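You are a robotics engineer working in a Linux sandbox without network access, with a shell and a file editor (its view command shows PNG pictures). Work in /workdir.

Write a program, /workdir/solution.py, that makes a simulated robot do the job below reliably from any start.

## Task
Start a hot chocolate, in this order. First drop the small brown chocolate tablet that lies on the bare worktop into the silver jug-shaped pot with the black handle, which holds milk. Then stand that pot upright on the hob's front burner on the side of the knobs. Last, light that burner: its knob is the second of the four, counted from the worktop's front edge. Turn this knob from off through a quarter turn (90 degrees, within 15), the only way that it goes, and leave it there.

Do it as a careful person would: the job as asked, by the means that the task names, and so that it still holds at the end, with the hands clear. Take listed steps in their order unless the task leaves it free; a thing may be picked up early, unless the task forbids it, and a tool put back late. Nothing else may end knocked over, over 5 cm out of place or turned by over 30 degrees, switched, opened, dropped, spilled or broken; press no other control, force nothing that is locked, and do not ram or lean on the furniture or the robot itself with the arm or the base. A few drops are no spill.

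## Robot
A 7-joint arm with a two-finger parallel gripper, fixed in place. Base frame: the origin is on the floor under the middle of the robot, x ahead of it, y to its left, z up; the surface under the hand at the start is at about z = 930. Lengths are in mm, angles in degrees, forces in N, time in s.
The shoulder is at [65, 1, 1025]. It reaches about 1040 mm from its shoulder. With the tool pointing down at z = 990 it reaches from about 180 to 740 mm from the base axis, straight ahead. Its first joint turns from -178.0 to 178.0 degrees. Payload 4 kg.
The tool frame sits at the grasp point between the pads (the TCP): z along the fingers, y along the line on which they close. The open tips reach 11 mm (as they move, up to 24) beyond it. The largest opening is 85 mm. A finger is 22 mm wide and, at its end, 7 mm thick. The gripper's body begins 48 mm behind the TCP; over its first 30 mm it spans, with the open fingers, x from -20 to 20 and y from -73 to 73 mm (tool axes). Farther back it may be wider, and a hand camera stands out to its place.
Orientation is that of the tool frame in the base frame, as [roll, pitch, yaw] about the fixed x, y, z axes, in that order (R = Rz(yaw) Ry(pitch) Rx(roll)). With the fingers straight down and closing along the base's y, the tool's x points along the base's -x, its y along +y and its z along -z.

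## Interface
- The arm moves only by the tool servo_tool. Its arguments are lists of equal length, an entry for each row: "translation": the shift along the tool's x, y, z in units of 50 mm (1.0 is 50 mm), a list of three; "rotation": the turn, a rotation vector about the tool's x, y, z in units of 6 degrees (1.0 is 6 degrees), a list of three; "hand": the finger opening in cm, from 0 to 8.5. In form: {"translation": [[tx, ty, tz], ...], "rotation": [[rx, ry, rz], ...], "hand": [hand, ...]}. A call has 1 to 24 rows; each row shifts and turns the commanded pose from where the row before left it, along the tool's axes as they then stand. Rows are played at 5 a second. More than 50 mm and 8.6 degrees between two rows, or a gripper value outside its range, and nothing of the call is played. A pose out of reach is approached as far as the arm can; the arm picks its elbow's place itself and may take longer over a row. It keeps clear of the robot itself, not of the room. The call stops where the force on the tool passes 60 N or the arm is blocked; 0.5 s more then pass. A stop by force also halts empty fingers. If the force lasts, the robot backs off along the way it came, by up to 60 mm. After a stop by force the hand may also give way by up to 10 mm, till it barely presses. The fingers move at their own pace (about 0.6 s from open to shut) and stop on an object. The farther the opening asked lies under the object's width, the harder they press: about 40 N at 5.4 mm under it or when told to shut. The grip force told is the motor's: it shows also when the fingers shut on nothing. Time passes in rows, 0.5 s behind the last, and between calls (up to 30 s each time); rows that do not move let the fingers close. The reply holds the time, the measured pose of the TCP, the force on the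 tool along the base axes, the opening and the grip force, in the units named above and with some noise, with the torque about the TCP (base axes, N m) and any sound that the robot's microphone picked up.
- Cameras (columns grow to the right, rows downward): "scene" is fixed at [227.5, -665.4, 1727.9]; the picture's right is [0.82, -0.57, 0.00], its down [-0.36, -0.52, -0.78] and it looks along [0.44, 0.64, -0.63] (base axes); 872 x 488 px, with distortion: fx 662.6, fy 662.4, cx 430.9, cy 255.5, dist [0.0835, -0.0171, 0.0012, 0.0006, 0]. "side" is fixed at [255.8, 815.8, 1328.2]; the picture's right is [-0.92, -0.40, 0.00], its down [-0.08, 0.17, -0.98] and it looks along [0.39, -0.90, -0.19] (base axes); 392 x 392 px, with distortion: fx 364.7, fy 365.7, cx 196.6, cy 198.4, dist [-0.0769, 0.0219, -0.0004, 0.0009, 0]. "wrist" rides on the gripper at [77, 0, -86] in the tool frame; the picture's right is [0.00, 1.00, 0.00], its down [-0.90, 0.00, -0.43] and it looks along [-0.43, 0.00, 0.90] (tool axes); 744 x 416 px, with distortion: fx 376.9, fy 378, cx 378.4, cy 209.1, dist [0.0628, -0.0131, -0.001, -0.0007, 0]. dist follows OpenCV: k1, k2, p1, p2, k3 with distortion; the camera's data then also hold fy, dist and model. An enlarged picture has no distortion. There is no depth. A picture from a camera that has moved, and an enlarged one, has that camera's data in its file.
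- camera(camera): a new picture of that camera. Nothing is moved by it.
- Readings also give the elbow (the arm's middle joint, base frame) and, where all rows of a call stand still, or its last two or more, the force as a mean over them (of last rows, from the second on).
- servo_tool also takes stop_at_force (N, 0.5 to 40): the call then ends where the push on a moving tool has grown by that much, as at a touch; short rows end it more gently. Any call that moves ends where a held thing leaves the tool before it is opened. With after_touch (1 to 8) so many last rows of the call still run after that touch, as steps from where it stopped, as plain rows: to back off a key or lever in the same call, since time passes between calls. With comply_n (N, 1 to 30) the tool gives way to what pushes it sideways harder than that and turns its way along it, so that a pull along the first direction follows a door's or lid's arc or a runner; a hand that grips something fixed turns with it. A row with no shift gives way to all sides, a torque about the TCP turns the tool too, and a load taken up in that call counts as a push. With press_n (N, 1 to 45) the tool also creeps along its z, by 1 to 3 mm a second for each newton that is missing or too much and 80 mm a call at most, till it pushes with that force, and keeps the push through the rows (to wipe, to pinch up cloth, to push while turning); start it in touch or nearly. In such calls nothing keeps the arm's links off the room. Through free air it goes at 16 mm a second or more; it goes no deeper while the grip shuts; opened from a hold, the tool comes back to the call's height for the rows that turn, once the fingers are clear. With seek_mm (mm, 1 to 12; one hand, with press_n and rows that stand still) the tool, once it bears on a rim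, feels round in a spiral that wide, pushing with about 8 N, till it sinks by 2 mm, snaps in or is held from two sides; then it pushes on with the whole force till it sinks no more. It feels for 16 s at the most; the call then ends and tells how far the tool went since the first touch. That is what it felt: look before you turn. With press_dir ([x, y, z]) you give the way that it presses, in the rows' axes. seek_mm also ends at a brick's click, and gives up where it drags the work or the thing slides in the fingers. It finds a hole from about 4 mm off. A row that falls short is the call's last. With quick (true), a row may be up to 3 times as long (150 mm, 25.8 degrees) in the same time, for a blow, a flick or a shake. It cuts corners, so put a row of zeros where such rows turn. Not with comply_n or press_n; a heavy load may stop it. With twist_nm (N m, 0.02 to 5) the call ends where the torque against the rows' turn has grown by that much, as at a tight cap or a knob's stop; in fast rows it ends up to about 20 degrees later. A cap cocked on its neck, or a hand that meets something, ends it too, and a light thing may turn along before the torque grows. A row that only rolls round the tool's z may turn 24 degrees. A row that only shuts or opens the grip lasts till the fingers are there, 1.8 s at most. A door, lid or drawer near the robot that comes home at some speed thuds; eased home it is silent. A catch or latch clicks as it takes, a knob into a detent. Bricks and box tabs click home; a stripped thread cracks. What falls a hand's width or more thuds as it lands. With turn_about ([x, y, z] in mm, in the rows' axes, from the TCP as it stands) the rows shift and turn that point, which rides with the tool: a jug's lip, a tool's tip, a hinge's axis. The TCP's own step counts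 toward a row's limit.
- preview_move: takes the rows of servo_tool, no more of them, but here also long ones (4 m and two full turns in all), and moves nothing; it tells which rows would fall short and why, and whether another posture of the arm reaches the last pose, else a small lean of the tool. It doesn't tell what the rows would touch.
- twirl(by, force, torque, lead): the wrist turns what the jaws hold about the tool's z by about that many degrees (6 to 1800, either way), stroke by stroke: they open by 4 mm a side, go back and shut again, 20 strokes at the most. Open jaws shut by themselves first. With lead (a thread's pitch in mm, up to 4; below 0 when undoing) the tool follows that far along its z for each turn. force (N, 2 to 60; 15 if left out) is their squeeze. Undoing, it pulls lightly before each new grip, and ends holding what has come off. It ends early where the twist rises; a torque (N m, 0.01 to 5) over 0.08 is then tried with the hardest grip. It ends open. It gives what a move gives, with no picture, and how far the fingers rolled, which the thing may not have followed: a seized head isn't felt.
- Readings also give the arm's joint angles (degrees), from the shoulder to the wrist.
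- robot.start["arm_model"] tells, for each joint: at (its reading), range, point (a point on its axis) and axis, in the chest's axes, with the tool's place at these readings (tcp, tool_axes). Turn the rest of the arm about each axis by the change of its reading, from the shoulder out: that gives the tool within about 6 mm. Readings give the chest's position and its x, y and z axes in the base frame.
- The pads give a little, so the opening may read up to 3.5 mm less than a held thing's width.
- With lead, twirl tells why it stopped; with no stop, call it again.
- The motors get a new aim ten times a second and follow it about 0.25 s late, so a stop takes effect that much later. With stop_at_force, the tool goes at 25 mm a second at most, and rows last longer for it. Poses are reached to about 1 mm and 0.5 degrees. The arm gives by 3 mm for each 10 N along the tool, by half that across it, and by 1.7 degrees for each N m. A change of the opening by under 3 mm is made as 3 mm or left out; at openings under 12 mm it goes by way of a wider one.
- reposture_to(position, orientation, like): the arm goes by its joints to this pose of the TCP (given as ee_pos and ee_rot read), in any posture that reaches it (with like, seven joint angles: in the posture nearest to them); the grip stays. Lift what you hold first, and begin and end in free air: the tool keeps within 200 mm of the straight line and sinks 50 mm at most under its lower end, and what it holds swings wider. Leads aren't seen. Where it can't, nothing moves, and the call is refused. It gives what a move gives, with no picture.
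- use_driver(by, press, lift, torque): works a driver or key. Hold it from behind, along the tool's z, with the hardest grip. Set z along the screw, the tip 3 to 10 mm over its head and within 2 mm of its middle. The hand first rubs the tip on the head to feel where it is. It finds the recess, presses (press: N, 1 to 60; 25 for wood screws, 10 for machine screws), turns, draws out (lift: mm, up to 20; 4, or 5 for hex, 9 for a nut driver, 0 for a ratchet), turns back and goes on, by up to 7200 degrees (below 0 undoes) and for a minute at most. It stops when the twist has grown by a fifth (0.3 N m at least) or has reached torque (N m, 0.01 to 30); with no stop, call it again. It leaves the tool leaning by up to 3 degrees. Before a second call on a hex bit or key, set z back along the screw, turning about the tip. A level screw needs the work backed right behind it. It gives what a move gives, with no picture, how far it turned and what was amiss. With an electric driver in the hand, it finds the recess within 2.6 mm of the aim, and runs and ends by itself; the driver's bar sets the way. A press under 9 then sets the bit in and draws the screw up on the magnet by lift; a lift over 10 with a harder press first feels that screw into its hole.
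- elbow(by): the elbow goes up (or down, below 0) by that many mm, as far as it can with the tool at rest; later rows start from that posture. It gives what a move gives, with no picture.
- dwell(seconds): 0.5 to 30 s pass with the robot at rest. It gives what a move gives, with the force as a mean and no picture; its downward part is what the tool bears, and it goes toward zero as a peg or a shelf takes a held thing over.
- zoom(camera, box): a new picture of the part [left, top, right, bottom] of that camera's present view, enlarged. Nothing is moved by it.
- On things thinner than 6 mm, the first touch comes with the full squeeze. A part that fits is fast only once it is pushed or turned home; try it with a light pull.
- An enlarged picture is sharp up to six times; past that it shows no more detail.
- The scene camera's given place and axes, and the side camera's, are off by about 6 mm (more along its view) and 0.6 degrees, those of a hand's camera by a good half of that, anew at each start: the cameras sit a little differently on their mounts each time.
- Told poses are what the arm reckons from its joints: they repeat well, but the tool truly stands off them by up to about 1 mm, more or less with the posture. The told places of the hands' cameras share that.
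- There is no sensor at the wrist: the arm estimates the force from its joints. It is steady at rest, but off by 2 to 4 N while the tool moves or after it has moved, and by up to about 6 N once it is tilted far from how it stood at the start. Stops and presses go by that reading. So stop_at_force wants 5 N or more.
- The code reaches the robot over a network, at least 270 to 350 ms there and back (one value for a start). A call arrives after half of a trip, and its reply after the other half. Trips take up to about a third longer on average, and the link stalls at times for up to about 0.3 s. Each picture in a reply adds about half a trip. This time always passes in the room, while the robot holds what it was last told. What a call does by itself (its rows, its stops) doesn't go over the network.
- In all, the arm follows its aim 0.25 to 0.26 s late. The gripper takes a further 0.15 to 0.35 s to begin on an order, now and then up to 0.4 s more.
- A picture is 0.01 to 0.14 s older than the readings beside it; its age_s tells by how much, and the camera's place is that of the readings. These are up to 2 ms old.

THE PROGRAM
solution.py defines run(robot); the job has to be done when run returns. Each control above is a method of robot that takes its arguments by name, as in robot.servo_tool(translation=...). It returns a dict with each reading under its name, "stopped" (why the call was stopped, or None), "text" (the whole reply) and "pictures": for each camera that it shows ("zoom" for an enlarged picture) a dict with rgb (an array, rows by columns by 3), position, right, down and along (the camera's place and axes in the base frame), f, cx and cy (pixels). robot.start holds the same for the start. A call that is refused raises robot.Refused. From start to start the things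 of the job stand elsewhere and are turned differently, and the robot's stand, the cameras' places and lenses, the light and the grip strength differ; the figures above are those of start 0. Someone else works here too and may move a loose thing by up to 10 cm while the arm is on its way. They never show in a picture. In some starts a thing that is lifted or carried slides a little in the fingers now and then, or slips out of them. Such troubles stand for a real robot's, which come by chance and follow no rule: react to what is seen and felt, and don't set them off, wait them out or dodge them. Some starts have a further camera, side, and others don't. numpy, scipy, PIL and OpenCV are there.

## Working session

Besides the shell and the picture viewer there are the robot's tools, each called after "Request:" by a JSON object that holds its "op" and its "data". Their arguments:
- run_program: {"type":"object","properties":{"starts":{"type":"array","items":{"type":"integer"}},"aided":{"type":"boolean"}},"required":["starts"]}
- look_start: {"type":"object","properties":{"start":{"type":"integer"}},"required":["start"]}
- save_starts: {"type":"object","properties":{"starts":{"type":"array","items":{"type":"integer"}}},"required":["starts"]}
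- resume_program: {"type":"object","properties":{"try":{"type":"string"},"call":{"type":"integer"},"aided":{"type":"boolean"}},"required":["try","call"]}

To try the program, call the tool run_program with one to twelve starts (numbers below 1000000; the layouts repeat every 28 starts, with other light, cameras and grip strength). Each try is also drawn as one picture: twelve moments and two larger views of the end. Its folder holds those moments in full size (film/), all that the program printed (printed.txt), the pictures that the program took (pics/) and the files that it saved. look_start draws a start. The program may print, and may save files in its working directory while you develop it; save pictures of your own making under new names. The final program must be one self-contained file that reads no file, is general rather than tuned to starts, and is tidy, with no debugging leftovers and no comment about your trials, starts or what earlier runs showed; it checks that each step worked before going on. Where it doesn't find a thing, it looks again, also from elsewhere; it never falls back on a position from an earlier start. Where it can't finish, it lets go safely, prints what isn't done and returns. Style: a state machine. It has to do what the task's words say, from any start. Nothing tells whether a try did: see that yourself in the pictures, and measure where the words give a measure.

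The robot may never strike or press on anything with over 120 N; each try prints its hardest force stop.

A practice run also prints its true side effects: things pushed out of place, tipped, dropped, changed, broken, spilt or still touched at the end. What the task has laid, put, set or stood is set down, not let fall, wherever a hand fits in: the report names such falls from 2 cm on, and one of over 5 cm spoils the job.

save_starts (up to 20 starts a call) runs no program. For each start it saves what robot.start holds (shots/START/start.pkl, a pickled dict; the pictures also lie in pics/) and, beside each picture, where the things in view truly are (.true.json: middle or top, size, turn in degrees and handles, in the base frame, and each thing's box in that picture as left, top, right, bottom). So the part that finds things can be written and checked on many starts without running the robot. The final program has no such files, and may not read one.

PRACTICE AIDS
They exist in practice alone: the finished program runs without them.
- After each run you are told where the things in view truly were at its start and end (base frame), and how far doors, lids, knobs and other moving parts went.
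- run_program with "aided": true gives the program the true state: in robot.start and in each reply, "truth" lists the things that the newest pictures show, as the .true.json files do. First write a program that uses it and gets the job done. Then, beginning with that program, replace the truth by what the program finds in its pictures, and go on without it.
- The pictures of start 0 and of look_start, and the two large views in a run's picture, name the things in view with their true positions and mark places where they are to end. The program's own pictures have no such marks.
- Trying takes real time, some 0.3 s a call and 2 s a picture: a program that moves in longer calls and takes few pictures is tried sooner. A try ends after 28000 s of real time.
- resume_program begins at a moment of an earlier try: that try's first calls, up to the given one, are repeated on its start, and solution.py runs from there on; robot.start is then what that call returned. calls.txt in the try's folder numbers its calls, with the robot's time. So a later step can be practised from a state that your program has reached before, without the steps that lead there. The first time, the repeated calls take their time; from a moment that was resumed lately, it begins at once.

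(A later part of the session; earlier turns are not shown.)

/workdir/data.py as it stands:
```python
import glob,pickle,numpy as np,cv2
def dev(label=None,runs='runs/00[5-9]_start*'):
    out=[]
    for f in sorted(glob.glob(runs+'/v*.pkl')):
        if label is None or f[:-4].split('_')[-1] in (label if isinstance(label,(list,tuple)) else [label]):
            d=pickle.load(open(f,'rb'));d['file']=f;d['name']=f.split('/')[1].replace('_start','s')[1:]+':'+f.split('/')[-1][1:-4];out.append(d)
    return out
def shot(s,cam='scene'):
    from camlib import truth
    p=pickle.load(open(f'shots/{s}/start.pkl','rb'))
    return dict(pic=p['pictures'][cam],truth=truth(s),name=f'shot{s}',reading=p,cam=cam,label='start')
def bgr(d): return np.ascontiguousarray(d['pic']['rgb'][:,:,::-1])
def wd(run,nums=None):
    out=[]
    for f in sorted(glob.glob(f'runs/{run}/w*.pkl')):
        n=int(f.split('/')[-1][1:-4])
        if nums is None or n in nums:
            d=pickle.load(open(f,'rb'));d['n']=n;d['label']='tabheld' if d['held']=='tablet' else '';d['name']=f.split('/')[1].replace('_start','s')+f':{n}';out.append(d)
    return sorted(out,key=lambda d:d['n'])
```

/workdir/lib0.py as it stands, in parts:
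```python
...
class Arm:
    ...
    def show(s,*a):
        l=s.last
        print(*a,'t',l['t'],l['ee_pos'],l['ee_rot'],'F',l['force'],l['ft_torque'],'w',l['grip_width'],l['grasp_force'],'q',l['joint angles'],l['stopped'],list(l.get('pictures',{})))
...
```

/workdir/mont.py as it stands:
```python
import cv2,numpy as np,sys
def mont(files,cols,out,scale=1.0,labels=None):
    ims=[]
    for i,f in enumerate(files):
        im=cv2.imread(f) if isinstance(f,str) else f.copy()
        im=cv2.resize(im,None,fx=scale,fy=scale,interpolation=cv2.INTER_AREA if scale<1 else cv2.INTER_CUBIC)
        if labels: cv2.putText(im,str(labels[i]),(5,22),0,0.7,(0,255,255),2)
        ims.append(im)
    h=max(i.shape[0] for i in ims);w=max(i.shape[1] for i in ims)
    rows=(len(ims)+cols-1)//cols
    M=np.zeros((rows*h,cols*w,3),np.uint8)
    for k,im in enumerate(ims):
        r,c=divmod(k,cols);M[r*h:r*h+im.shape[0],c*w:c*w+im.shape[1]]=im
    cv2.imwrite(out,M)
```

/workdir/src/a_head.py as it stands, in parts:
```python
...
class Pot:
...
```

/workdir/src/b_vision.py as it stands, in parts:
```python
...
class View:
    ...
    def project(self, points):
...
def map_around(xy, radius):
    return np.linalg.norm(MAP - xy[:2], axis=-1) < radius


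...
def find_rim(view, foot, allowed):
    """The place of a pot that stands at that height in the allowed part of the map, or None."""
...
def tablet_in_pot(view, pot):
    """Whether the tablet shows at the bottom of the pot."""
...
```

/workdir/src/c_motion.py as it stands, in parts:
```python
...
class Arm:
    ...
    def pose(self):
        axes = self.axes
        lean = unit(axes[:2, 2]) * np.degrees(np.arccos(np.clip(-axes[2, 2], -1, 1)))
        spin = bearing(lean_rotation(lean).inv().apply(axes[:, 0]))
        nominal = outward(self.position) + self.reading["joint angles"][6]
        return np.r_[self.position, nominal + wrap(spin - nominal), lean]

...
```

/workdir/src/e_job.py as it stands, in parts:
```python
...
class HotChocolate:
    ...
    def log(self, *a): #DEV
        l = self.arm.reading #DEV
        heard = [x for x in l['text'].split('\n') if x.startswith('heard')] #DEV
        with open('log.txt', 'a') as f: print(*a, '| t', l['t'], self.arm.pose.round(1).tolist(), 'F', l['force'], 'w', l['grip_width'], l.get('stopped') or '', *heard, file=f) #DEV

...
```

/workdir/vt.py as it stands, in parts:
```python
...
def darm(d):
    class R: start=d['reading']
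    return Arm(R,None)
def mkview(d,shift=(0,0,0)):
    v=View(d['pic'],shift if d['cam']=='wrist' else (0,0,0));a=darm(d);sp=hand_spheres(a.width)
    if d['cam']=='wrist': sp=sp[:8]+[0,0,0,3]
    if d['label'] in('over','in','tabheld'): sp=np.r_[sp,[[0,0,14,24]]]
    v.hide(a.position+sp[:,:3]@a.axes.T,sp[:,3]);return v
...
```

Request:
{"op": "run_program", "data": {"starts": [12,13,14,15,16,17,18,19]}}

```text
start 12: the program ran to its end; ended at 155 s after 68 calls; force stops 0; side effects: none; picture: runs/008_start12/film.png
truly, at the start (base frame, mm): chocolate tablet middle [553.0, -307.0, 940.0], turned -55.0 degrees; chocolate pot middle [499.0, -170.0, 1013.0], turned -154.0 degrees; front right burner top [645.0, 155.0, 980.0], turned -180.0 degrees; front right burner knob middle [710.0, -35.0, 951.0], turned to 0.0 degrees (shut 0.0, open 160.0); front left burner knob middle [610.0, -35.0, 951.0], turned to 0.0 degrees (shut 0.0, open 160.0); back right burner knob middle [810.0, -35.0, 951.0], turned to 0.0 degrees (shut 0.0, open 160.0); cutlery top drawer middle [553.0, -242.0, 764.0], slid to 0.0 (shut 0.0, open 340.0)
truly, at the end (base frame, mm): chocolate tablet middle [636.0, 162.0, 1002.0], turned 66.0 degrees; chocolate pot middle [653.0, 177.0, 1063.0], turned -113.0 degrees; front right burner top [645.0, 155.0, 980.0], turned -180.0 degrees; front right burner knob middle [710.0, -35.0, 951.0], turned to 89.7 degrees (shut 0.0, open 160.0); front left burner knob middle [610.0, -35.0, 951.0], turned to 0.0 degrees (shut 0.0, open 160.0)
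truly, parts that move: front right burner knob turns from 0 (shut) to 160 (open) degrees: 0 at the start, 0 to 89.7 on the way, 89.7 at the end; front left burner knob turns from 0 (shut) to 160 (open) degrees: 0 at the start, 0 to 0 on the way, 0 at the end; back right burner knob turns from 0 (shut) to 160 (open) degrees: 0 at the start, 0 to 0 on the way, 0 at the end; cutlery top drawer slides from 0 (shut) to 340 (open) mm: 0 at the start, 0 to 0 on the way, 0 at the end; back left burner knob turns from 0 (shut) to 160 (open) degrees: 0 at the start, 0 to 0 on the way, 0 at the end; soap pump slides from 0 (shut) to 8 (open) mm: -0 at the start, -0 to -0 on the way, -0 at the end; cutlery second drawer slides from 0 (shut) to 340 (open) mm: 0 at the start, 0 to 0 on the way, 0 at the end
Done.

start 13: the program ran to its end; ended at 124 s after 48 calls; force stops 0; side effects: none; picture: runs/008_start13/film.png
truly, at the start (base frame, mm): chocolate tablet middle [711.0, -189.0, 940.0], turned -80.0 degrees; chocolate pot middle [464.0, -147.0, 1013.0], turned 106.0 degrees; front right burner top [595.0, 205.0, 980.0], turned -180.0 degrees; front right burner knob middle [660.0, 15.0, 951.0], turned to 0.0 degrees (shut 0.0, open 160.0); front left burner knob middle [560.0, 15.0, 951.0], turned to 0.0 degrees (shut 0.0, open 160.0); cutlery top drawer middle [503.0, -192.0, 764.0], slid to 0.0 (shut 0.0, open 340.0); back right burner knob middle [760.0, 15.0, 951.0], turned to 0.0 degrees (shut 0.0, open 160.0)
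truly, at the end (base frame, mm): chocolate tablet middle [570.0, 212.0, 994.0], turned 14.0 degrees; chocolate pot middle [616.0, 209.0, 1063.0], turned -178.0 degrees; front right burner top [595.0, 205.0, 980.0], turned -180.0 degrees; front right burner knob middle [660.0, 15.0, 951.0], turned to 89.8 degrees (shut 0.0, open 160.0); front left burner knob middle [560.0, 15.0, 951.0], turned to 0.0 degrees (shut 0.0, open 160.0)
truly, parts that move: front right burner knob turns from 0 (shut) to 160 (open) degrees: 0 at the start, 0 to 89.8 on the way, 89.8 at the end; front left burner knob turns from 0 (shut) to 160 (open) degrees: 0 at the start, 0 to 0 on the way, 0 at the end; cutlery top drawer slides from 0 (shut) to 340 (open) mm: 0 at the start, 0 to 0 on the way, 0 at the end; back right burner knob turns from 0 (shut) to 160 (open) degrees: 0 at the start, 0 to 0 on the way, 0 at the end; back left burner knob turns from 0 (shut) to 160 (open) degrees: 0 at the start, 0 to 0 on the way, 0 at the end; soap pump slides from 0 (shut) to 8 (open) mm: -0 at the start, -0 to -0 on the way, -0 at the end; cutlery second drawer slides from 0 (shut) to 340 (open) mm: 0 at the start, 0 to 0 on the way, 0 at the end
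Done.

start 14: the program ran to its end; ended at 130 s after 50 calls; force stops 0; side effects: none; picture: runs/008_start14/film.png
truly, at the start (base frame, mm): chocolate tablet middle [421.0, -336.0, 940.0], turned -56.0 degrees; chocolate pot middle [420.0, -186.0, 1013.0], turned 121.0 degrees; front right burner top [595.0, 155.0, 980.0], turned -180.0 degrees; front right burner knob middle [660.0, -35.0, 951.0], turned to 0.0 degrees (shut 0.0, open 160.0); front left burner knob middle [560.0, -35.0, 951.0], turned to 0.0 degrees (shut 0.0, open 160.0); back right burner knob middle [760.0, -35.0, 951.0], turned to 0.0 degrees (shut 0.0, open 160.0); cutlery top drawer middle [503.0, -242.0, 764.0], slid to 0.0 (shut 0.0, open 340.0); back left burner knob middle [860.0, -35.0, 951.0], turned to 0.0 degrees (shut 0.0, open 160.0)
truly, at the end (base frame, mm): chocolate tablet middle [597.0, 142.0, 994.0], turned -11.0 degrees; chocolate pot middle [618.0, 150.0, 1063.0], turned -180.0 degrees; front right burner top [595.0, 155.0, 980.0], turned -180.0 degrees; front right burner knob middle [660.0, -35.0, 951.0], turned to 89.4 degrees (shut 0.0, open 160.0); front left burner knob middle [560.0, -35.0, 951.0], turned to 0.0 degrees (shut 0.0, open 160.0)
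truly, parts that move: front right burner knob turns from 0 (shut) to 160 (open) degrees: 0 at the start, 0 to 89.4 on the way, 89.4 at the end; front left burner knob turns from 0 (shut) to 160 (open) degrees: 0 at the start, 0 to 0 on the way, 0 at the end; back right burner knob turns from 0 (shut) to 160 (open) degrees: 0 at the start, 0 to 0 on the way, 0 at the end; cutlery top drawer slides from 0 (shut) to 340 (open) mm: 0 at the start, 0 to 0 on the way, 0 at the end; back left burner knob turns from 0 (shut) to 160 (open) degrees: 0 at the start, 0 to 0 on the way, 0 at the end; cutlery second drawer slides from 0 (shut) to 340 (open) mm: 0 at the start, 0 to 0 on the way, 0 at the end
Done.

start 15: the program ran to its end; ended at 157 s after 64 calls; force stops 0; side effects: none; picture: runs/008_start15/film.png
truly, at the start (base frame, mm): chocolate tablet middle [790.0, 313.0, 940.0], turned 177.0 degrees; chocolate pot middle [488.0, 182.0, 1013.0], turned 116.0 degrees; front right burner top [311.0, 601.0, 980.0], turned -135.0 degrees; front right burner knob middle [491.0, 513.0, 951.0], turned to 0.0 degrees (shut 0.0, open 160.0); front left burner knob middle [421.0, 442.0, 951.0], turned to 0.0 degrees (shut 0.0, open 160.0)
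truly, at the end (base frame, mm): chocolate tablet middle [321.0, 614.0, 994.0], turned -2.0 degrees; chocolate pot middle [308.0, 582.0, 1063.0], turned 91.0 degrees; front right burner top [311.0, 601.0, 980.0], turned -135.0 degrees; front right burner knob middle [491.0, 513.0, 951.0], turned to 90.2 degrees (shut 0.0, open 160.0)
truly, parts that move: front right burner knob turns from 0 (shut) to 160 (open) degrees: 0 at the start, 0 to 90.2 on the way, 90.2 at the end; front left burner knob turns from 0 (shut) to 160 (open) degrees: 0 at the start, 0 to 0 on the way, 0 at the end; back right burner knob turns from 0 (shut) to 160 (open) degrees: 0 at the start, 0 to 0 on the way, 0 at the end; back left burner knob turns from 0 (shut) to 160 (open) degrees: 0 at the start, 0 to 0 on the way, 0 at the end; cutlery top drawer slides from 0 (shut) to 340 (open) mm: 0 at the start, 0 to 0 on the way, 0 at the end; soap pump slides from 0 (shut) to 8 (open) mm: -0 at the start, -0 to -0 on the way, -0 at the end; kitchen hot tap turns from 0 (shut) to 75 (open) degrees: 0 at the start, 0 to 0 on the way, 0 at the end
carry_pot: the arm was stopped (stopped in row 8: the held thing left the tool; the commanded pose is now the measured one)
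Done.

start 16: the program ran to its end; ended at 117 s after 46 calls; force stops 0; side effects: none; picture: runs/008_start16/film.png
truly, at the start (base frame, mm): chocolate tablet middle [393.0, -372.0, 940.0], turned 38.0 degrees; chocolate pot middle [500.0, -166.0, 1013.0], turned -165.0 degrees; front right burner top [645.0, 255.0, 980.0], turned -180.0 degrees; front right burner knob middle [710.0, 65.0, 951.0], turned to 0.0 degrees (shut 0.0, open 160.0); front left burner knob middle [610.0, 65.0, 951.0], turned to 0.0 degrees (shut 0.0, open 160.0)
truly, at the end (base frame, mm): chocolate tablet middle [649.0, 256.0, 994.0], turned 81.0 degrees; chocolate pot middle [660.0, 272.0, 1063.0], turned -123.0 degrees; front right burner top [645.0, 255.0, 980.0], turned -180.0 degrees; front right burner knob middle [710.0, 65.0, 951.0], turned to 89.4 degrees (shut 0.0, open 160.0); front left burner knob middle [610.0, 65.0, 951.0], turned to 0.0 degrees (shut 0.0, open 160.0)
truly, parts that move: front right burner knob turns from 0 (shut) to 160 (open) degrees: 0 at the start, 0 to 89.4 on the way, 89.4 at the end; front left burner knob turns from 0 (shut) to 160 (open) degrees: 0 at the start, 0 to 0 on the way, 0 at the end; back right burner knob turns from 0 (shut) to 160 (open) degrees: 0 at the start, 0 to 0 on the way, 0 at the end; back left burner knob turns from 0 (shut) to 160 (open) degrees: 0 at the start, 0 to 0 on the way, 0 at the end
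Done.

start 17: the program ran to its end; ended at 119 s after 46 calls; force stops 0; side effects: none; picture: runs/008_start17/film.png
truly, at the start (base frame, mm): chocolate tablet middle [844.0, -312.0, 940.0], turned -39.0 degrees; chocolate pot middle [519.0, -149.0, 1013.0], turned -61.0 degrees; front right burner top [695.0, 255.0, 980.0], turned -180.0 degrees; front right burner knob middle [760.0, 65.0, 951.0], turned to 0.0 degrees (shut 0.0, open 160.0); front left burner knob middle [660.0, 65.0, 951.0], turned to 0.0 degrees (shut 0.0, open 160.0); cutlery top drawer middle [603.0, -142.0, 764.0], slid to 0.0 (shut 0.0, open 340.0)
truly, at the end (base frame, mm): chocolate tablet middle [718.0, 247.0, 994.0], turned -114.0 degrees; chocolate pot middle [677.0, 264.0, 1063.0], turned -25.0 degrees; front right burner top [695.0, 255.0, 980.0], turned -180.0 degrees; front right burner knob middle [760.0, 65.0, 951.0], turned to 89.1 degrees (shut 0.0, open 160.0); front left burner knob middle [660.0, 65.0, 951.0], turned to 0.0 degrees (shut 0.0, open 160.0)
truly, parts that move: front right burner knob turns from 0 (shut) to 160 (open) degrees: 0 at the start, 0 to 89.1 on the way, 89.1 at the end; front left burner knob turns from 0 (shut) to 160 (open) degrees: 0 at the start, 0 to 0 on the way, 0 at the end; cutlery top drawer slides from 0 (shut) to 340 (open) mm: 0 at the start, 0 to 0 on the way, 0 at the end; back right burner knob turns from 0 (shut) to 160 (open) degrees: 0 at the start, 0 to 0 on the way, 0 at the end; back left burner knob turns from 0 (shut) to 160 (open) degrees: 0 at the start, 0 to 0 on the way, 0 at the end; soap pump slides from 0 (shut) to 8 (open) mm: -0 at the start, -0 to -0 on the way, -0 at the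 end; kitchen hot tap turns from 0 (shut) to 75 (open) degrees: 0 at the start, 0 to 0 on the way, 0 at the end
Done.

start 18: the program ran to its end; ended at 116 s after 48 calls; force stops 0; side effects: none; picture: runs/008_start18/film.png
truly, at the start (base frame, mm): chocolate tablet middle [719.0, -237.0, 940.0], turned 84.0 degrees; chocolate pot middle [543.0, -173.0, 1013.0], turned 180.0 degrees; front right burner top [695.0, 155.0, 980.0], turned -180.0 degrees; front right burner knob middle [760.0, -35.0, 951.0], turned to 0.0 degrees (shut 0.0, open 160.0); front left burner knob middle [660.0, -35.0, 951.0], turned to 0.0 degrees (shut 0.0, open 160.0)
truly, at the end (base frame, mm): chocolate tablet middle [702.0, 173.0, 998.0], turned 48.0 degrees; chocolate pot middle [714.0, 166.0, 1063.0], turned -148.0 degrees; front right burner top [695.0, 155.0, 980.0], turned -180.0 degrees; front right burner knob middle [760.0, -35.0, 951.0], turned to 90.0 degrees (shut 0.0, open 160.0); front left burner knob middle [660.0, -35.0, 951.0], turned to 0.0 degrees (shut 0.0, open 160.0)
truly, parts that move: front right burner knob turns from 0 (shut) to 160 (open) degrees: 0 at the start, 0 to 90 on the way, 90 at the end; front left burner knob turns from 0 (shut) to 160 (open) degrees: 0 at the start, 0 to 0 on the way, 0 at the end; back right burner knob turns from 0 (shut) to 160 (open) degrees: 0 at the start, 0 to 0 on the way, 0 at the end; back left burner knob turns from 0 (shut) to 160 (open) degrees: 0 at the start, 0 to 0 on the way, 0 at the end; cutlery top drawer slides from 0 (shut) to 340 (open) mm: 0 at the start, 0 to 0 on the way, 0 at the end; soap pump slides from 0 (shut) to 8 (open) mm: -0 at the start, -0 to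 -0 on the way, -0 at the end; cutlery second drawer slides from 0 (shut) to 340 (open) mm: 0 at the start, 0 to 0 on the way, 0 at the end
Done.

start 19: the program ran to its end; ended at 176 s after 74 calls; force stops 0; side effects: none; picture: runs/008_start19/film.png
truly, at the start (base frame, mm): chocolate tablet middle [661.0, -537.0, 940.0], turned 93.0 degrees; chocolate pot middle [503.0, -163.0, 1013.0], turned -127.0 degrees; front right burner top [645.0, 205.0, 980.0], turned -180.0 degrees; front right burner knob middle [710.0, 15.0, 951.0], turned to 0.0 degrees (shut 0.0, open 160.0); front left burner knob middle [610.0, 15.0, 951.0], turned to 0.0 degrees (shut 0.0, open 160.0); cutlery top drawer middle [553.0, -192.0, 764.0], slid to 0.0 (shut 0.0, open 340.0); back right burner knob middle [810.0, 15.0, 951.0], turned to 0.0 degrees (shut 0.0, open 160.0)
truly, at the end (base frame, mm): chocolate tablet middle [669.0, 214.0, 994.0], turned -133.0 degrees; chocolate pot middle [643.0, 229.0, 1063.0], turned -86.0 degrees; front right burner top [645.0, 205.0, 980.0], turned -180.0 degrees; front right burner knob middle [710.0, 15.0, 951.0], turned to 89.3 degrees (shut 0.0, open 160.0); front left burner knob middle [610.0, 15.0, 951.0], turned to 0.0 degrees (shut 0.0, open 160.0)
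truly, parts that move: front right burner knob turns from 0 (shut) to 160 (open) degrees: 0 at the start, 0 to 89.3 on the way, 89.3 at the end; front left burner knob turns from 0 (shut) to 160 (open) degrees: 0 at the start, 0 to 0 on the way, 0 at the end; cutlery top drawer slides from 0 (shut) to 340 (open) mm: 0 at the start, 0 to 0 on the way, 0 at the end; back right burner knob turns from 0 (shut) to 160 (open) degrees: 0 at the start, 0 to 0 on the way, 0 at the end; back left burner knob turns from 0 (shut) to 160 (open) degrees: 0 at the start, 0 to 0 on the way, 0 at the end; soap pump slides from 0 (shut) to 8 (open) mm: -0 at the start, -0 to -0 on the way, -0 at the end; kitchen hot tap turns from 0 (shut) to 75 (open) degrees: 0 at the start, 0 to 0 on the way, 0 at the end
Done.
```

```bash
cd /workdir && cat > lg.py <<'E'
import sys,re
for run in sys.argv[1:]:
    print('==',run)
    t=open(f'runs/{run}/log.txt').read()
    t=re.sub(r'np\.float64\(([^)]*)\)',r'\1',t).replace('array','')
    t=re.sub(r'(-?\d+\.\d{3,})(e[-+]\d+)?',lambda m:'%.1f'%float(m.group(0)),t)
    t=re.sub(r'; the commanded pose.*?(got|one)','',t).replace('the force on the tool changed by as much as was asked','touch')
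    t=re.sub(r'[ ]{2,}',' ',t).replace('handle_seen=','').replace('foot=','').replace('handle=','')
    last=None
    for l in t.split('\n'):
        a,_,b=l.partition('|')
        print(a.rstrip()+(' |'+b if b!=last else ''));last=b
E
python lg.py 008_start15 008_start12 008_start19 | cut -c1-230
```

```text
== 008_start15
> unfold | t 0.0 [371.2, 32.3, 1129.5, 180.0, -0.0, -0.0] F [0.0, 0.0, 0.0] w 85.2 
> locate_hob | t 11.3 [339.9, 0.1, 1185.0, 0.0, 0.1, -0.0] F [-0.6, -0.3, 0.2] w 85.2 
 hob Hob(xy=([322.6, 597.8]), yaw=45.4) [446.8 545.7 0.1 45.4 |
 182.8] | t 11.3 [339.9, 0.1, 1185.0, 0.0, 0.1, -0.0] F [-0.6, -0.3, 0.2] w 85.2 
 hob (Hob(xy=([311.3, 600.9]), yaw=45.3), ([-2.6, -1.2, 0.6 ])) [78.1 92.3] | t 29.2 [418.7, 507.0, 1145.5, -35.4, 8.7, 12.0] F [-0.4, -1.8, -0.2] w 85.2 
> locate_pot
 pot Pot(xy=([480.1, 203.2]), 930.0, -13.9, False) | t 38.4 [406.4, 236.7, 1219.0, 30.6, 46.7, 27.5] F [-1.8, -2.7, 0.8] w 85.2 
 rim Pot(xy=([476.6, 203.7]), 930.0, -61.5, True) [1.13] (-61.5, 11.3, 1.8) | t 42.4 [480.7, 203.0, 1186.8, 50.6, -0.2, 0.4] F [-1.5, 0.8, 0.4] w 85.2 
> locate_tablet
 tablet Tablet(centre=([804.5, 314.1, 940. ]), yaw=-2.3, size=(36.0, 28.0, 20.0))
> take_tablet
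 tablet Tablet(centre=([790.9, 313.2, 940. ]), yaw=-2.3, size=(36.0, 28.0, 20.0)) 0.86 | t 49.0 [754.1, 315.8, 988.5, -2.0, 50.0, -1.9] F [-0.7, -2.9, 0.5] w 54.0 
> take_tablet
 tablet Tablet(centre=([790.8, 313.5 , 940. ]), yaw=-2.4, size=(36.0, 28.0, 20.0)) 0.86 | t 51.5 [740.2, 315.2, 987.0, -2.6, 50.0, -2.4] F [0.5, -2.8, 1.0] w 54.0 
> reach_over_pot | t 59.0 [778.6, 313.8, 981.1, -2.6, 50.1, -2.0] F [-1.5, -2.3, -0.1] w 27.5 
 rim Pot(xy=([476.0, 201.8]), 930.0, -63.0, True) [1.22] (-63.0, 20.3, 2.8) | t 62.6 [476.5, 203.3, 1163.3, -2.4, -0.3, 0.0] F [0.0, 0.6, -0.5] w 27.5 
> drop_tablet
> check_tablet | t 71.4 [475.9, 201.4, 1152.4, -2.5, -0.3, 0.0] F [-0.3, -1.2, -1.1] w 37.5 
 rim Pot(xy=([476.4, 202.4]), 930.0, -61.5, True) [1.24] (-61.5, 9.1, 3.5) | t 72.9 [451.0, 203.7, 1182.3, -2.5, -0.1, 0.1] F [0.3, -0.7, -1.6] w 37.5 
 not seen in pot 0.55
 rim Pot(xy=([477.5, 202.0]), 930.0, -120.1, False) [1.13] (-61.5, 4.2, 3.2) | t 77.0 [463.2, 180.5, 1182.4, 57.5, -0.0, 0.1] F [-1.2, 0.6, -0.5] w 37.5 
 in pot 0.62
> take_pot
 rim Pot(xy=([478.7, 201.9 ]), 930.0, -77.1, False) [1.13] (-64.5, 1.5, 0.9) | t 80.0 [425.1, 237.5, 1146.3, 56.0, 9.3, -6.4] F [-0.6, -1.0, -0.6] w 40.8 
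> carry_pot | t 86.7 [437.9, 230.2, 1072.0, 55.4, 9.4, -6.1] F [-0.3, -0.8, 1.4] w 6.0 
> recover | t 88.9 [439.1, 230.0, 1156.8, 56.2, 11.1, -7.5] F [0.5, -0.8, -1.7] w 0.0 stopped in row 8: the held thing left the tool
> locate_pot | t 95.9 [427.3, 237.7, 1216.3, 56.1, 11.1, -7.6] F [0.4, -0.9, -1.3] w 28.0 
 pot Pot(xy=([461.9, 229.8]), 930.0, -76.5, True)
 rim Pot(xy=([446.2, 230.8]), 930.0, -78.0, True) [1.16] (-78.0, 20.0, 2.5) | t 99.6 [462.5, 229.7, 1187.5, 4.9, -0.0, 0.1] F [-1.4, -0.5, 0.5] w 28.0 
> check_pot
> take_pot
 rim Pot(xy=([448.0, 232.7 ]), 930.0, -79.5, True) [0.93] (-79.5, 18.8, 1.7) | t 103.2 [413.8, 176.3, 1146.3, -29.0, 5.6, 9.5] F [0.2, -1.5, -0.9] w 40.0 
> carry_pot | t 109.9 [424.3, 189.5, 1073.3, -29.2, 5.6, 10.3] F [-2.1, -0.4, 2.0] w 6.5 
 lifted | t 112.4 [425.1, 191.0, 1158.3, -29.5, 6.5, 11.4] F [-0.8, -1.3, -5.5] w 6.5 
> stand_pot | t 117.5 [276.3, 563.1, 1159.0, -42.2, 9.0, 10.6] F [0.1, -2.9, -5.6] w 6.5 
 touch | t 120.3 [275.2, 562.8, 1137.6, -42.6, 9.5, 10.7] F [-1.1, -0.8, -2.0] w 6.5 stopped in row 10: touch
 touch | t 122.1 [275.4, 563.1, 1137.4, -42.2, 9.3, 10.5] F [-0.1, -1.5, -3.0] w 6.5 stopped in row 4: touch
 rim Pot(xy=([309.2, 606.8]), 980.0, 91.6, False) [1.32] | t 128.7 [266.2, 552.1, 1195.7, -42.1, 9.2, 10.7] F [-0.5, -0.5, -2.1] w 34.8 
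> check_pot
> turn_knob
 knob (([492.1, 512.6]), 45.5) [492.1 513.4 ] (0.6, 0.8) | t 134.2 [487.6, 506.7, 1026.8, 45.1, 3.7, 4.5] F [-0.6, -1.1, 0.5] w 34.8 
 gripped | t 141.5 [490.6, 511.9, 977.6, 45.4, 4.4, 4.8] F [0.0, -1.2, 0.6] w 8.8 
 turned | t 146.8 [489.9, 512.0, 977.2, 134.8, 3.1, 4.6] F [-2.4, 1.5, 0.9] w 10.0 
> turn_knob | t 150.7 [488.0, 508.1, 1026.6, 135.4, 3.5, 4.5] F [-1.3, -0.8, -1.7] w 38.0 
 knob (([492.2, 512.6]), 135.8) [492.1 513.4 ] (0.6, 0.8)
 |
== 008_start12
> unfold | t 0.0 [491.3, -86.5, 1128.8, -180.0, -0.1, -0.0] F [0.0, 0.0, 0.0] w 85.2 
> locate_hob | t 11.6 [340.3, 0.3, 1185.5, -0.2, 0.1, -0.2] F [-0.3, -1.1, 1.0] w 85.2 
 hob Hob(xy=([647.2, 152.5]), yaw=-0.6) [ 695.9 27.0 -12.3 -0.6 |
 145.9] | t 11.6 [340.3, 0.3, 1185.5, -0.2, 0.1, -0.2] F [-0.3, -1.1, 1.0] w 85.2 
 hob (Hob(xy=([644.3, 155.1]), yaw=0.1), ([-0.0, 4.9 , 0.7])) [72.3 84.1] | t 27.3 [648.2, 25.2, 1145.4, -87.4, 15.1, 0.9] F [-1.4, 0.3, -2.7] w 85.2 
> locate_pot
 pot Pot(xy=([ 474.4, -184.3]), 930.0, 36.9, False)
 rim Pot(xy=([ 475.5, -179.2 ]), 930.0, 25.5, True) [1.23] (25.5, 14.6, 2.0) | t 35.1 [472.8, -184.3, 1188.3, -48.9, -0.1, -0.1] F [-3.3, -0.4, -0.5] w 85.2 
> locate_tablet
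 tablet Tablet(centre=([ 544.0 , -314.2, 940. ]), yaw=-54.7, size=(36.0, 28.0, 20.0))
> take_tablet
 tablet Tablet(centre=([ 551.9, -306.8, 940. ]), yaw=-54.6, size=(36.0, 28.0, 20.0)) 0.87 | t 39.2 [547.8, -317.9, 1004.5, -54.7, -3.2, 4.1] F [-0.9, -1.5, -1.3] w 54.0 
> reach_over_pot | t 46.4 [552.0, -307.6, 980.5, -54.8, -2.7, 4.2] F [-1.6, -0.2, -1.2] w 27.6 
 rim Pot(xy=([ 474.0, -178.7]), 930.0, 25.5, True) [1.3] (25.5, 14.0, 1.2) | t 49.2 [476.0, -178.7, 1162.6, -54.3, -0.1, -0.1] F [-0.1, -0.1, 1.6] w 27.6 
> drop_tablet
> check_tablet | t 57.6 [473.1, -178.4, 1152.9, -54.4, -0.1, -0.1] F [-0.6, -2.0, -1.8] w 37.2 
 rim Pot(xy=([ 475.6, -179.0 ]), 930.0, 124.1, False) [1.23] (25.5, 6.0, 1.0) | t 59.0 [459.3, -158.5, 1182.5, -54.4, 0.0, -0.2] F [-0.1, -0.4, -0.5] w 37.2 
 not seen in pot 0.56
 rim Pot(xy=([ 476.0, -178.7]), 930.0, -174.2, False) [1.17] (147.0, 1.0, 0.6) | t 62.9 [451.0, -181.4, 1181.9, 5.4, 0.1, -0.1] F [1.4, 1.8, -0.7] w 37.2 
 not seen in pot 0.51
 rim Pot(xy=([ 475.3, -178.9]), 930.0, 126.4, False) [1.24] (25.5, 6.6, 1.3) | t 66.8 [461.8, -158.2, 1182.4, -54.7, -0.0, -0.1] F [-1.9, -1.0, 0.2] w 37.2 
 not seen in pot 0.53
> take_pot | t 98.1 [407.0, 234.5, 1220.0, 30.0, 27.8, 16.2] F [0.0, -0.6, -2.0] w 37.2 
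 rim Pot(xy=([ 477.6, -180.9]), 930.0, 24.0, True) [1.08] (24.0, 13.4, 1.2) | t 103.1 [417.4, -153.6, 1147.8, 66.8, 10.0, -4.4] F [-1.3, -1.7, -0.8] w 40.4 
> carry_pot | t 109.7 [432.7, -162.2, 1072.3, 66.5, 10.5, -4.6] F [-0.1, -2.4, -0.3] w 4.0 
 lifted | t 112.1 [433.0, -160.7, 1158.7, 66.8, 12.0, -5.2] F [0.6, -0.1, -7.1] w 4.0 
> stand_pot | t 116.5 [596.7, 143.4, 1157.8, 104.9, 14.0, 3.3] F [-0.8, -0.5, -6.9] w 4.0 
 touch | t 120.0 [596.0, 142.1, 1123.0, 104.7, 14.0, 3.6] F [-0.8, -0.5, -4.3] w 4.0 stopped in row 14: touch
 touch | t 121.7 [596.9, 142.5, 1122.7, 105.0, 14.2, 3.2] F [-2.8, -0.3, -3.4] w 4.0 stopped in row 5: touch
 rim Pot(xy=([645.8, 155.1]), 980.0, -25.5, False) [1.1] | t 127.9 [582.0, 139.1, 1181.6, 104.9, 14.0, 3.1] F [-0.4, -0.5, -3.0] w 32.0 
> check_pot
> turn_knob
 knob (([709.2, -34.7]), 0.3) [709.6 -34.7] (0.5, 0.8) | t 133.5 [706.8, -34.6, 1026.0, 0.4, 3.1, -0.1] F [-1.0, 1.1, 0.0] w 36.0 
 gripped | t 140.3 [707.2, -34.8, 977.5, -0.0, 2.8, -0.3] F [0.7, -1.1, 0.0] w 8.8 
 turned | t 145.5 [709.1, -36.4, 977.5, 89.7, 2.3, 0.6] F [0.8, -0.9, 1.5] w 9.2 
> turn_knob | t 150.1 [706.6, -34.0, 1026.0, 90.3, 2.8, 0.0] F [0.2, 1.3, -2.2] w 36.8 
 knob (([709.7, -35.3]), 88.9) [709.6 -34.7] (0.5, 0.8)
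 |
== 008_start19
> unfold | t 0.0 [487.8, -100.4, 1129.4, -180.0, -0.0, 0.1] F [0.0, 0.0, 0.0] w 85.2 
> locate_hob | t 11.5 [339.7, 0.1, 1185.0, -0.0, 0.0, -0.2] F [-1.0, 0.2, -1.5] w 85.2 
 hob Hob(xy=([645.5, 194.2]), yaw=0.5) [696.5 69.6 4.5 0.5 |
 146.7] | t 11.5 [339.7, 0.1, 1185.0, -0.0, 0.0, -0.2] F [-1.0, 0.2, -1.5] w 85.2 
 hob (Hob(xy=([644.7, 205.4]), yaw=-0.0), ([4.7, 1.6 , 1.0])) [73.4 76.8] | t 27.7 [648.7, 65.4, 1145.6, -83.7, 15.0, 1.2] F [0.6, 0.3, -1.2] w 85.2 
> locate_pot
 pot Pot(xy=([ 496.5, -186.9]), 930.0, 41.9, False)
 rim Pot(xy=([ 487.0, -182.2]), 930.0, 52.5, True) [1.23] (52.5, 12.8, 2.4) | t 35.6 [496.3, -187.6, 1185.7, -48.2, -0.3, 0.2] F [-0.1, 0.2, -1.4] w 85.2 
> locate_tablet
 tablet Tablet(centre=([ 670.1, -545.4, 940. ]), yaw=-267.5, size=(36.0, 28.0, 20.0))
> take_tablet
 tablet None 0.69 | t 40.9 [670.1, -503.4, 996.9, -87.7, 1.9, -39.9] F [1.6, -0.2, -1.9] w 54.4 
> locate_tablet
 tablet Tablet(centre=([ 660.3, -529.8, 940. ]), yaw=-83.3, size=(36.0, 28.0, 20.0)) | t 46.4 [452.5, -120.4, 1218.5, -14.7, 52.2, -14.0] F [-1.8, -0.5, -0.4] w 54.4 
> take_tablet
 tablet Tablet(centre=([ 660.5 , -537.7, 940. ]), yaw=92.5, size=(36.0, 28.0, 20.0)) 0.83 | t 51.2 [655.7, -493.5, 999.4, -83.6, 4.0, -34.7] F [1.4, -0.7, -1.5] w 54.4 
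> take_tablet
 tablet Tablet(centre=([ 660.3, -537.6, 940. ]), yaw=-87.6, size=(36.0, 28.0, 20.0)) 0.83 | t 54.1 [659.4, -500.2, 998.4, -87.1, 1.8, -35.2] F [1.3, -1.3, -1.2] w 54.0 
> reach_over_pot | t 62.2 [659.7, -528.0, 981.5, -88.0, 1.0, -34.8] F [1.9, -1.3, -3.2] w 27.6 
 rim Pot(xy=([ 487.7, -180.4 ]), 930.0, 86.6, False) [1.18] (30.0, 1.1, 0.1) | t 65.9 [485.1, -183.2, 1163.1, -87.8, 0.3, -0.1] F [0.1, 1.7, -1.3] w 27.6 
> drop_tablet
> check_tablet | t 74.5 [486.9, -180.1, 1152.6, -87.8, 0.4, -0.3] F [-0.5, 0.2, -2.7] w 37.2 
 rim Pot(xy=([ 486.3, -181.2]), 930.0, 88.9, False) [1.15] (54.0, 3.3, 2.8) | t 75.9 [487.3, -154.8, 1182.6, -87.8, -0.0, 0.2] F [-1.0, -0.4, -3.0] w 37.2 
 not seen in pot 0.32
 rim Pot(xy=([ 486.9, -181.5]), 930.0, 52.5, True) [1.25] (52.5, 8.1, 3.0) | t 79.8 [463.8, -170.5, 1183.1, -27.9, -0.2, -0.1] F [0.2, 0.7, -1.7] w 37.2 
 not seen in pot 0.36
 rim Pot(xy=([ 486.4, -181.3]), 930.0, 88.7, False) [1.16] (54.0, 3.3, 2.6) | t 83.8 [486.7, -155.5, 1181.8, -87.8, -0.1, -0.0] F [-0.1, 0.8, -1.2] w 37.2 
 not seen in pot 0.41
> take_pot | t 118.3 [407.1, 233.4, 1220.4, 29.9, 28.0, 16.0] F [-2.4, 1.6, -0.8] w 37.2 
 rim Pot(xy=([ 489.4, -182.0]), 930.0, -67.2, False) [1.04] (51.0, 7.2, 1.2) | t 123.7 [429.1, -155.7, 1144.4, 67.1, 10.0, -4.0] F [0.9, 2.4, -1.9] w 40.4 
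> carry_pot | t 130.1 [444.4, -162.6, 1073.4, 67.1, 10.6, -4.6] F [1.0, 0.7, -1.6] w 6.5 
 lifted | t 132.7 [444.5, -162.9, 1157.9, 66.6, 12.0, -5.2] F [0.0, 1.3, -7.0] w 6.5 
> stand_pot | t 137.7 [596.3, 190.2, 1157.5, 109.8, 13.6, 4.5] F [-1.5, 0.6, -5.6] w 6.5 
 touch | t 141.2 [596.8, 189.4, 1122.9, 109.6, 13.7, 4.6] F [-0.3, 1.7, -4.4] w 6.5 stopped in row 14: touch
 touch | t 143.0 [596.4, 189.7, 1123.0, 109.7, 13.6, 4.3] F [0.5, 1.4, -4.3] w 6.5 stopped in row 5: touch
 rim Pot(xy=([646.7, 205.4 ]), 980.0, -23.3, False) [1.16] | t 149.4 [582.6, 185.2, 1182.0, 109.8, 13.4, 4.3] F [0.2, 1.6, -0.9] w 34.8 
> check_pot
> turn_knob
 knob (([710.6, 14.2]), -0.2) [709.6 15.4 ] (0.5, 0.8) | t 155.3 [705.6, 14.7, 1025.0, -0.1, 3.1, 0.1] F [-0.2, 1.9, -0.6] w 34.8 
 gripped | t 162.3 [708.8, 15.6, 976.7, -0.1, 2.5, 0.1] F [0.7, 2.0, 0.5] w 8.8 
 turned | t 167.5 [708.7, 15.3, 976.8, 89.4, 2.3, 1.3] F [-1.1, 3.4, -1.1] w 9.2 
> turn_knob | t 171.3 [706.7, 13.6, 1026.5, 89.4, 3.3, 0.1] F [-0.1, 0.3, -2.4] w 37.2 
 knob (([710.4, 15.9 ]), 88.2) [709.6 15.4 ] (0.5, 0.8)
 |
```

View /workdir/runs/008_start15/film.png

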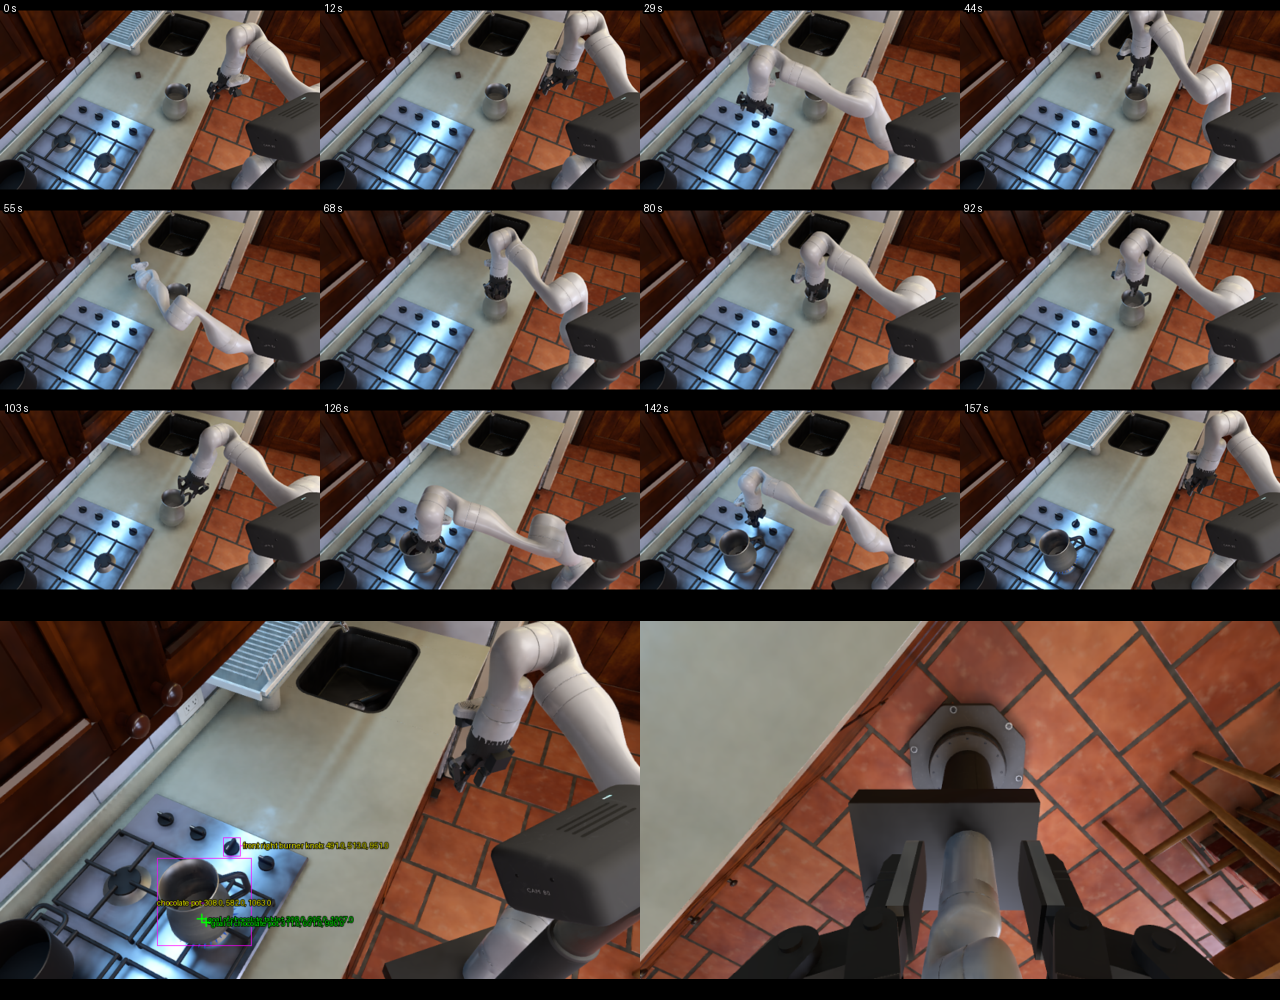

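```bash
cd /workdir && cat > t20.py <<'E'
from vt import *
ims=[];lab=[]
for run in sorted(glob.glob('runs/008_*')):
    ds=wd(run[5:]);k=[i for i,d in enumerate(ds) if d['held']=='tablet'][-1]
    for d in ds[k+1:k+3]:
        if d['cam']!='wrist' or abs(d['reading']['grip_width']-40)<1 : continue
        v=mkview(d,d['shift']);a=darm(d);xy=find_rim(v,930.,map_around(a.position,80))
        if xy is None: continue
        tablet_in_pot(v,Pot(xy,930.,0))
        c=v.project(np.append(xy,940.)).astype(int);im=cv2.copyMakeBorder(bgr(d),100,100,100,100,0)[c[1]:c[1]+200,c[0]:c[0]+200]
        ims.append((255*(im/255.)**.55).astype(np.uint8));lab.append(d['name'][3:]+' %.2f'%v.dbg5)
mont(ims,5,'v/show.png',1.5,lab)
E
python t20.py; grep -h -i -B1 -A1 "thud" runs/008_start12/calls.txt | head; python - <<'E'
import pickle
d=pickle.load(open('/workdir/runs/008_start12/w08.pkl','rb'));print(d['reading'].keys());print(d['reading']['text'])
E
sed -n 1,70p runs/008_start15/calls.txt | cut -c1-150 | sed -n 18,45p
```

```text
dict_keys(['stopped', 'text', 't', 'ee_pos', 'ee_rot', 'force', 'ft_torque', 'grip_width', 'grasp_force', 'joint angles', 'elbow', "joints allow a turn about the tool's z of", 'chest position', 'chest axes'])
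t: 49.2
ee_pos: [476.0, -178.7, 1162.6]
ee_rot: [179.9, 0.0, -54.3]
force: [-0.1, -0.1, 1.6]
ft_torque: [0.08, 0.01, 0.22]
grip_width: 27.6
grasp_force: 42.8
joint angles: [-9.7, 20.1, 22.6, 61.3, -7.6, 99.9, -24.6]
elbow: [203.9, -30.9, 1419.0]
joints allow a turn about the tool's z of: [180.0, -210.0]
chest position: [-0.0, 0.2, 1024.7]
chest axes: [[1.0, 0.0, 0.0], [0.0, 1.0, 0.0], [0.0, 0.0, 1.0]]
18 51.8 s camera
19 55.3 s servo_tool
20 57.3 s servo_tool
21 59.0 s servo_tool
22 62.6 s servo_tool
23 63.0 s camera
24 67.7 s servo_tool
25 69.5 s servo_tool
26 71.4 s servo_tool
27 72.9 s servo_tool
28 73.2 s camera
29 77.0 s servo_tool
30 77.4 s camera
31 80.0 s servo_tool
32 80.3 s camera
33 84.8 s servo_tool
34 86.7 s servo_tool
35 88.9 s servo_tool
36 90.3 s dwell
37 91.7 s dwell
38 93.6 s servo_tool
39 95.9 s servo_tool
40 96.3 s camera
41 99.6 s servo_tool
42 99.9 s camera
43 103.2 s servo_tool
44 103.5 s camera
45 108.0 s servo_tool
```

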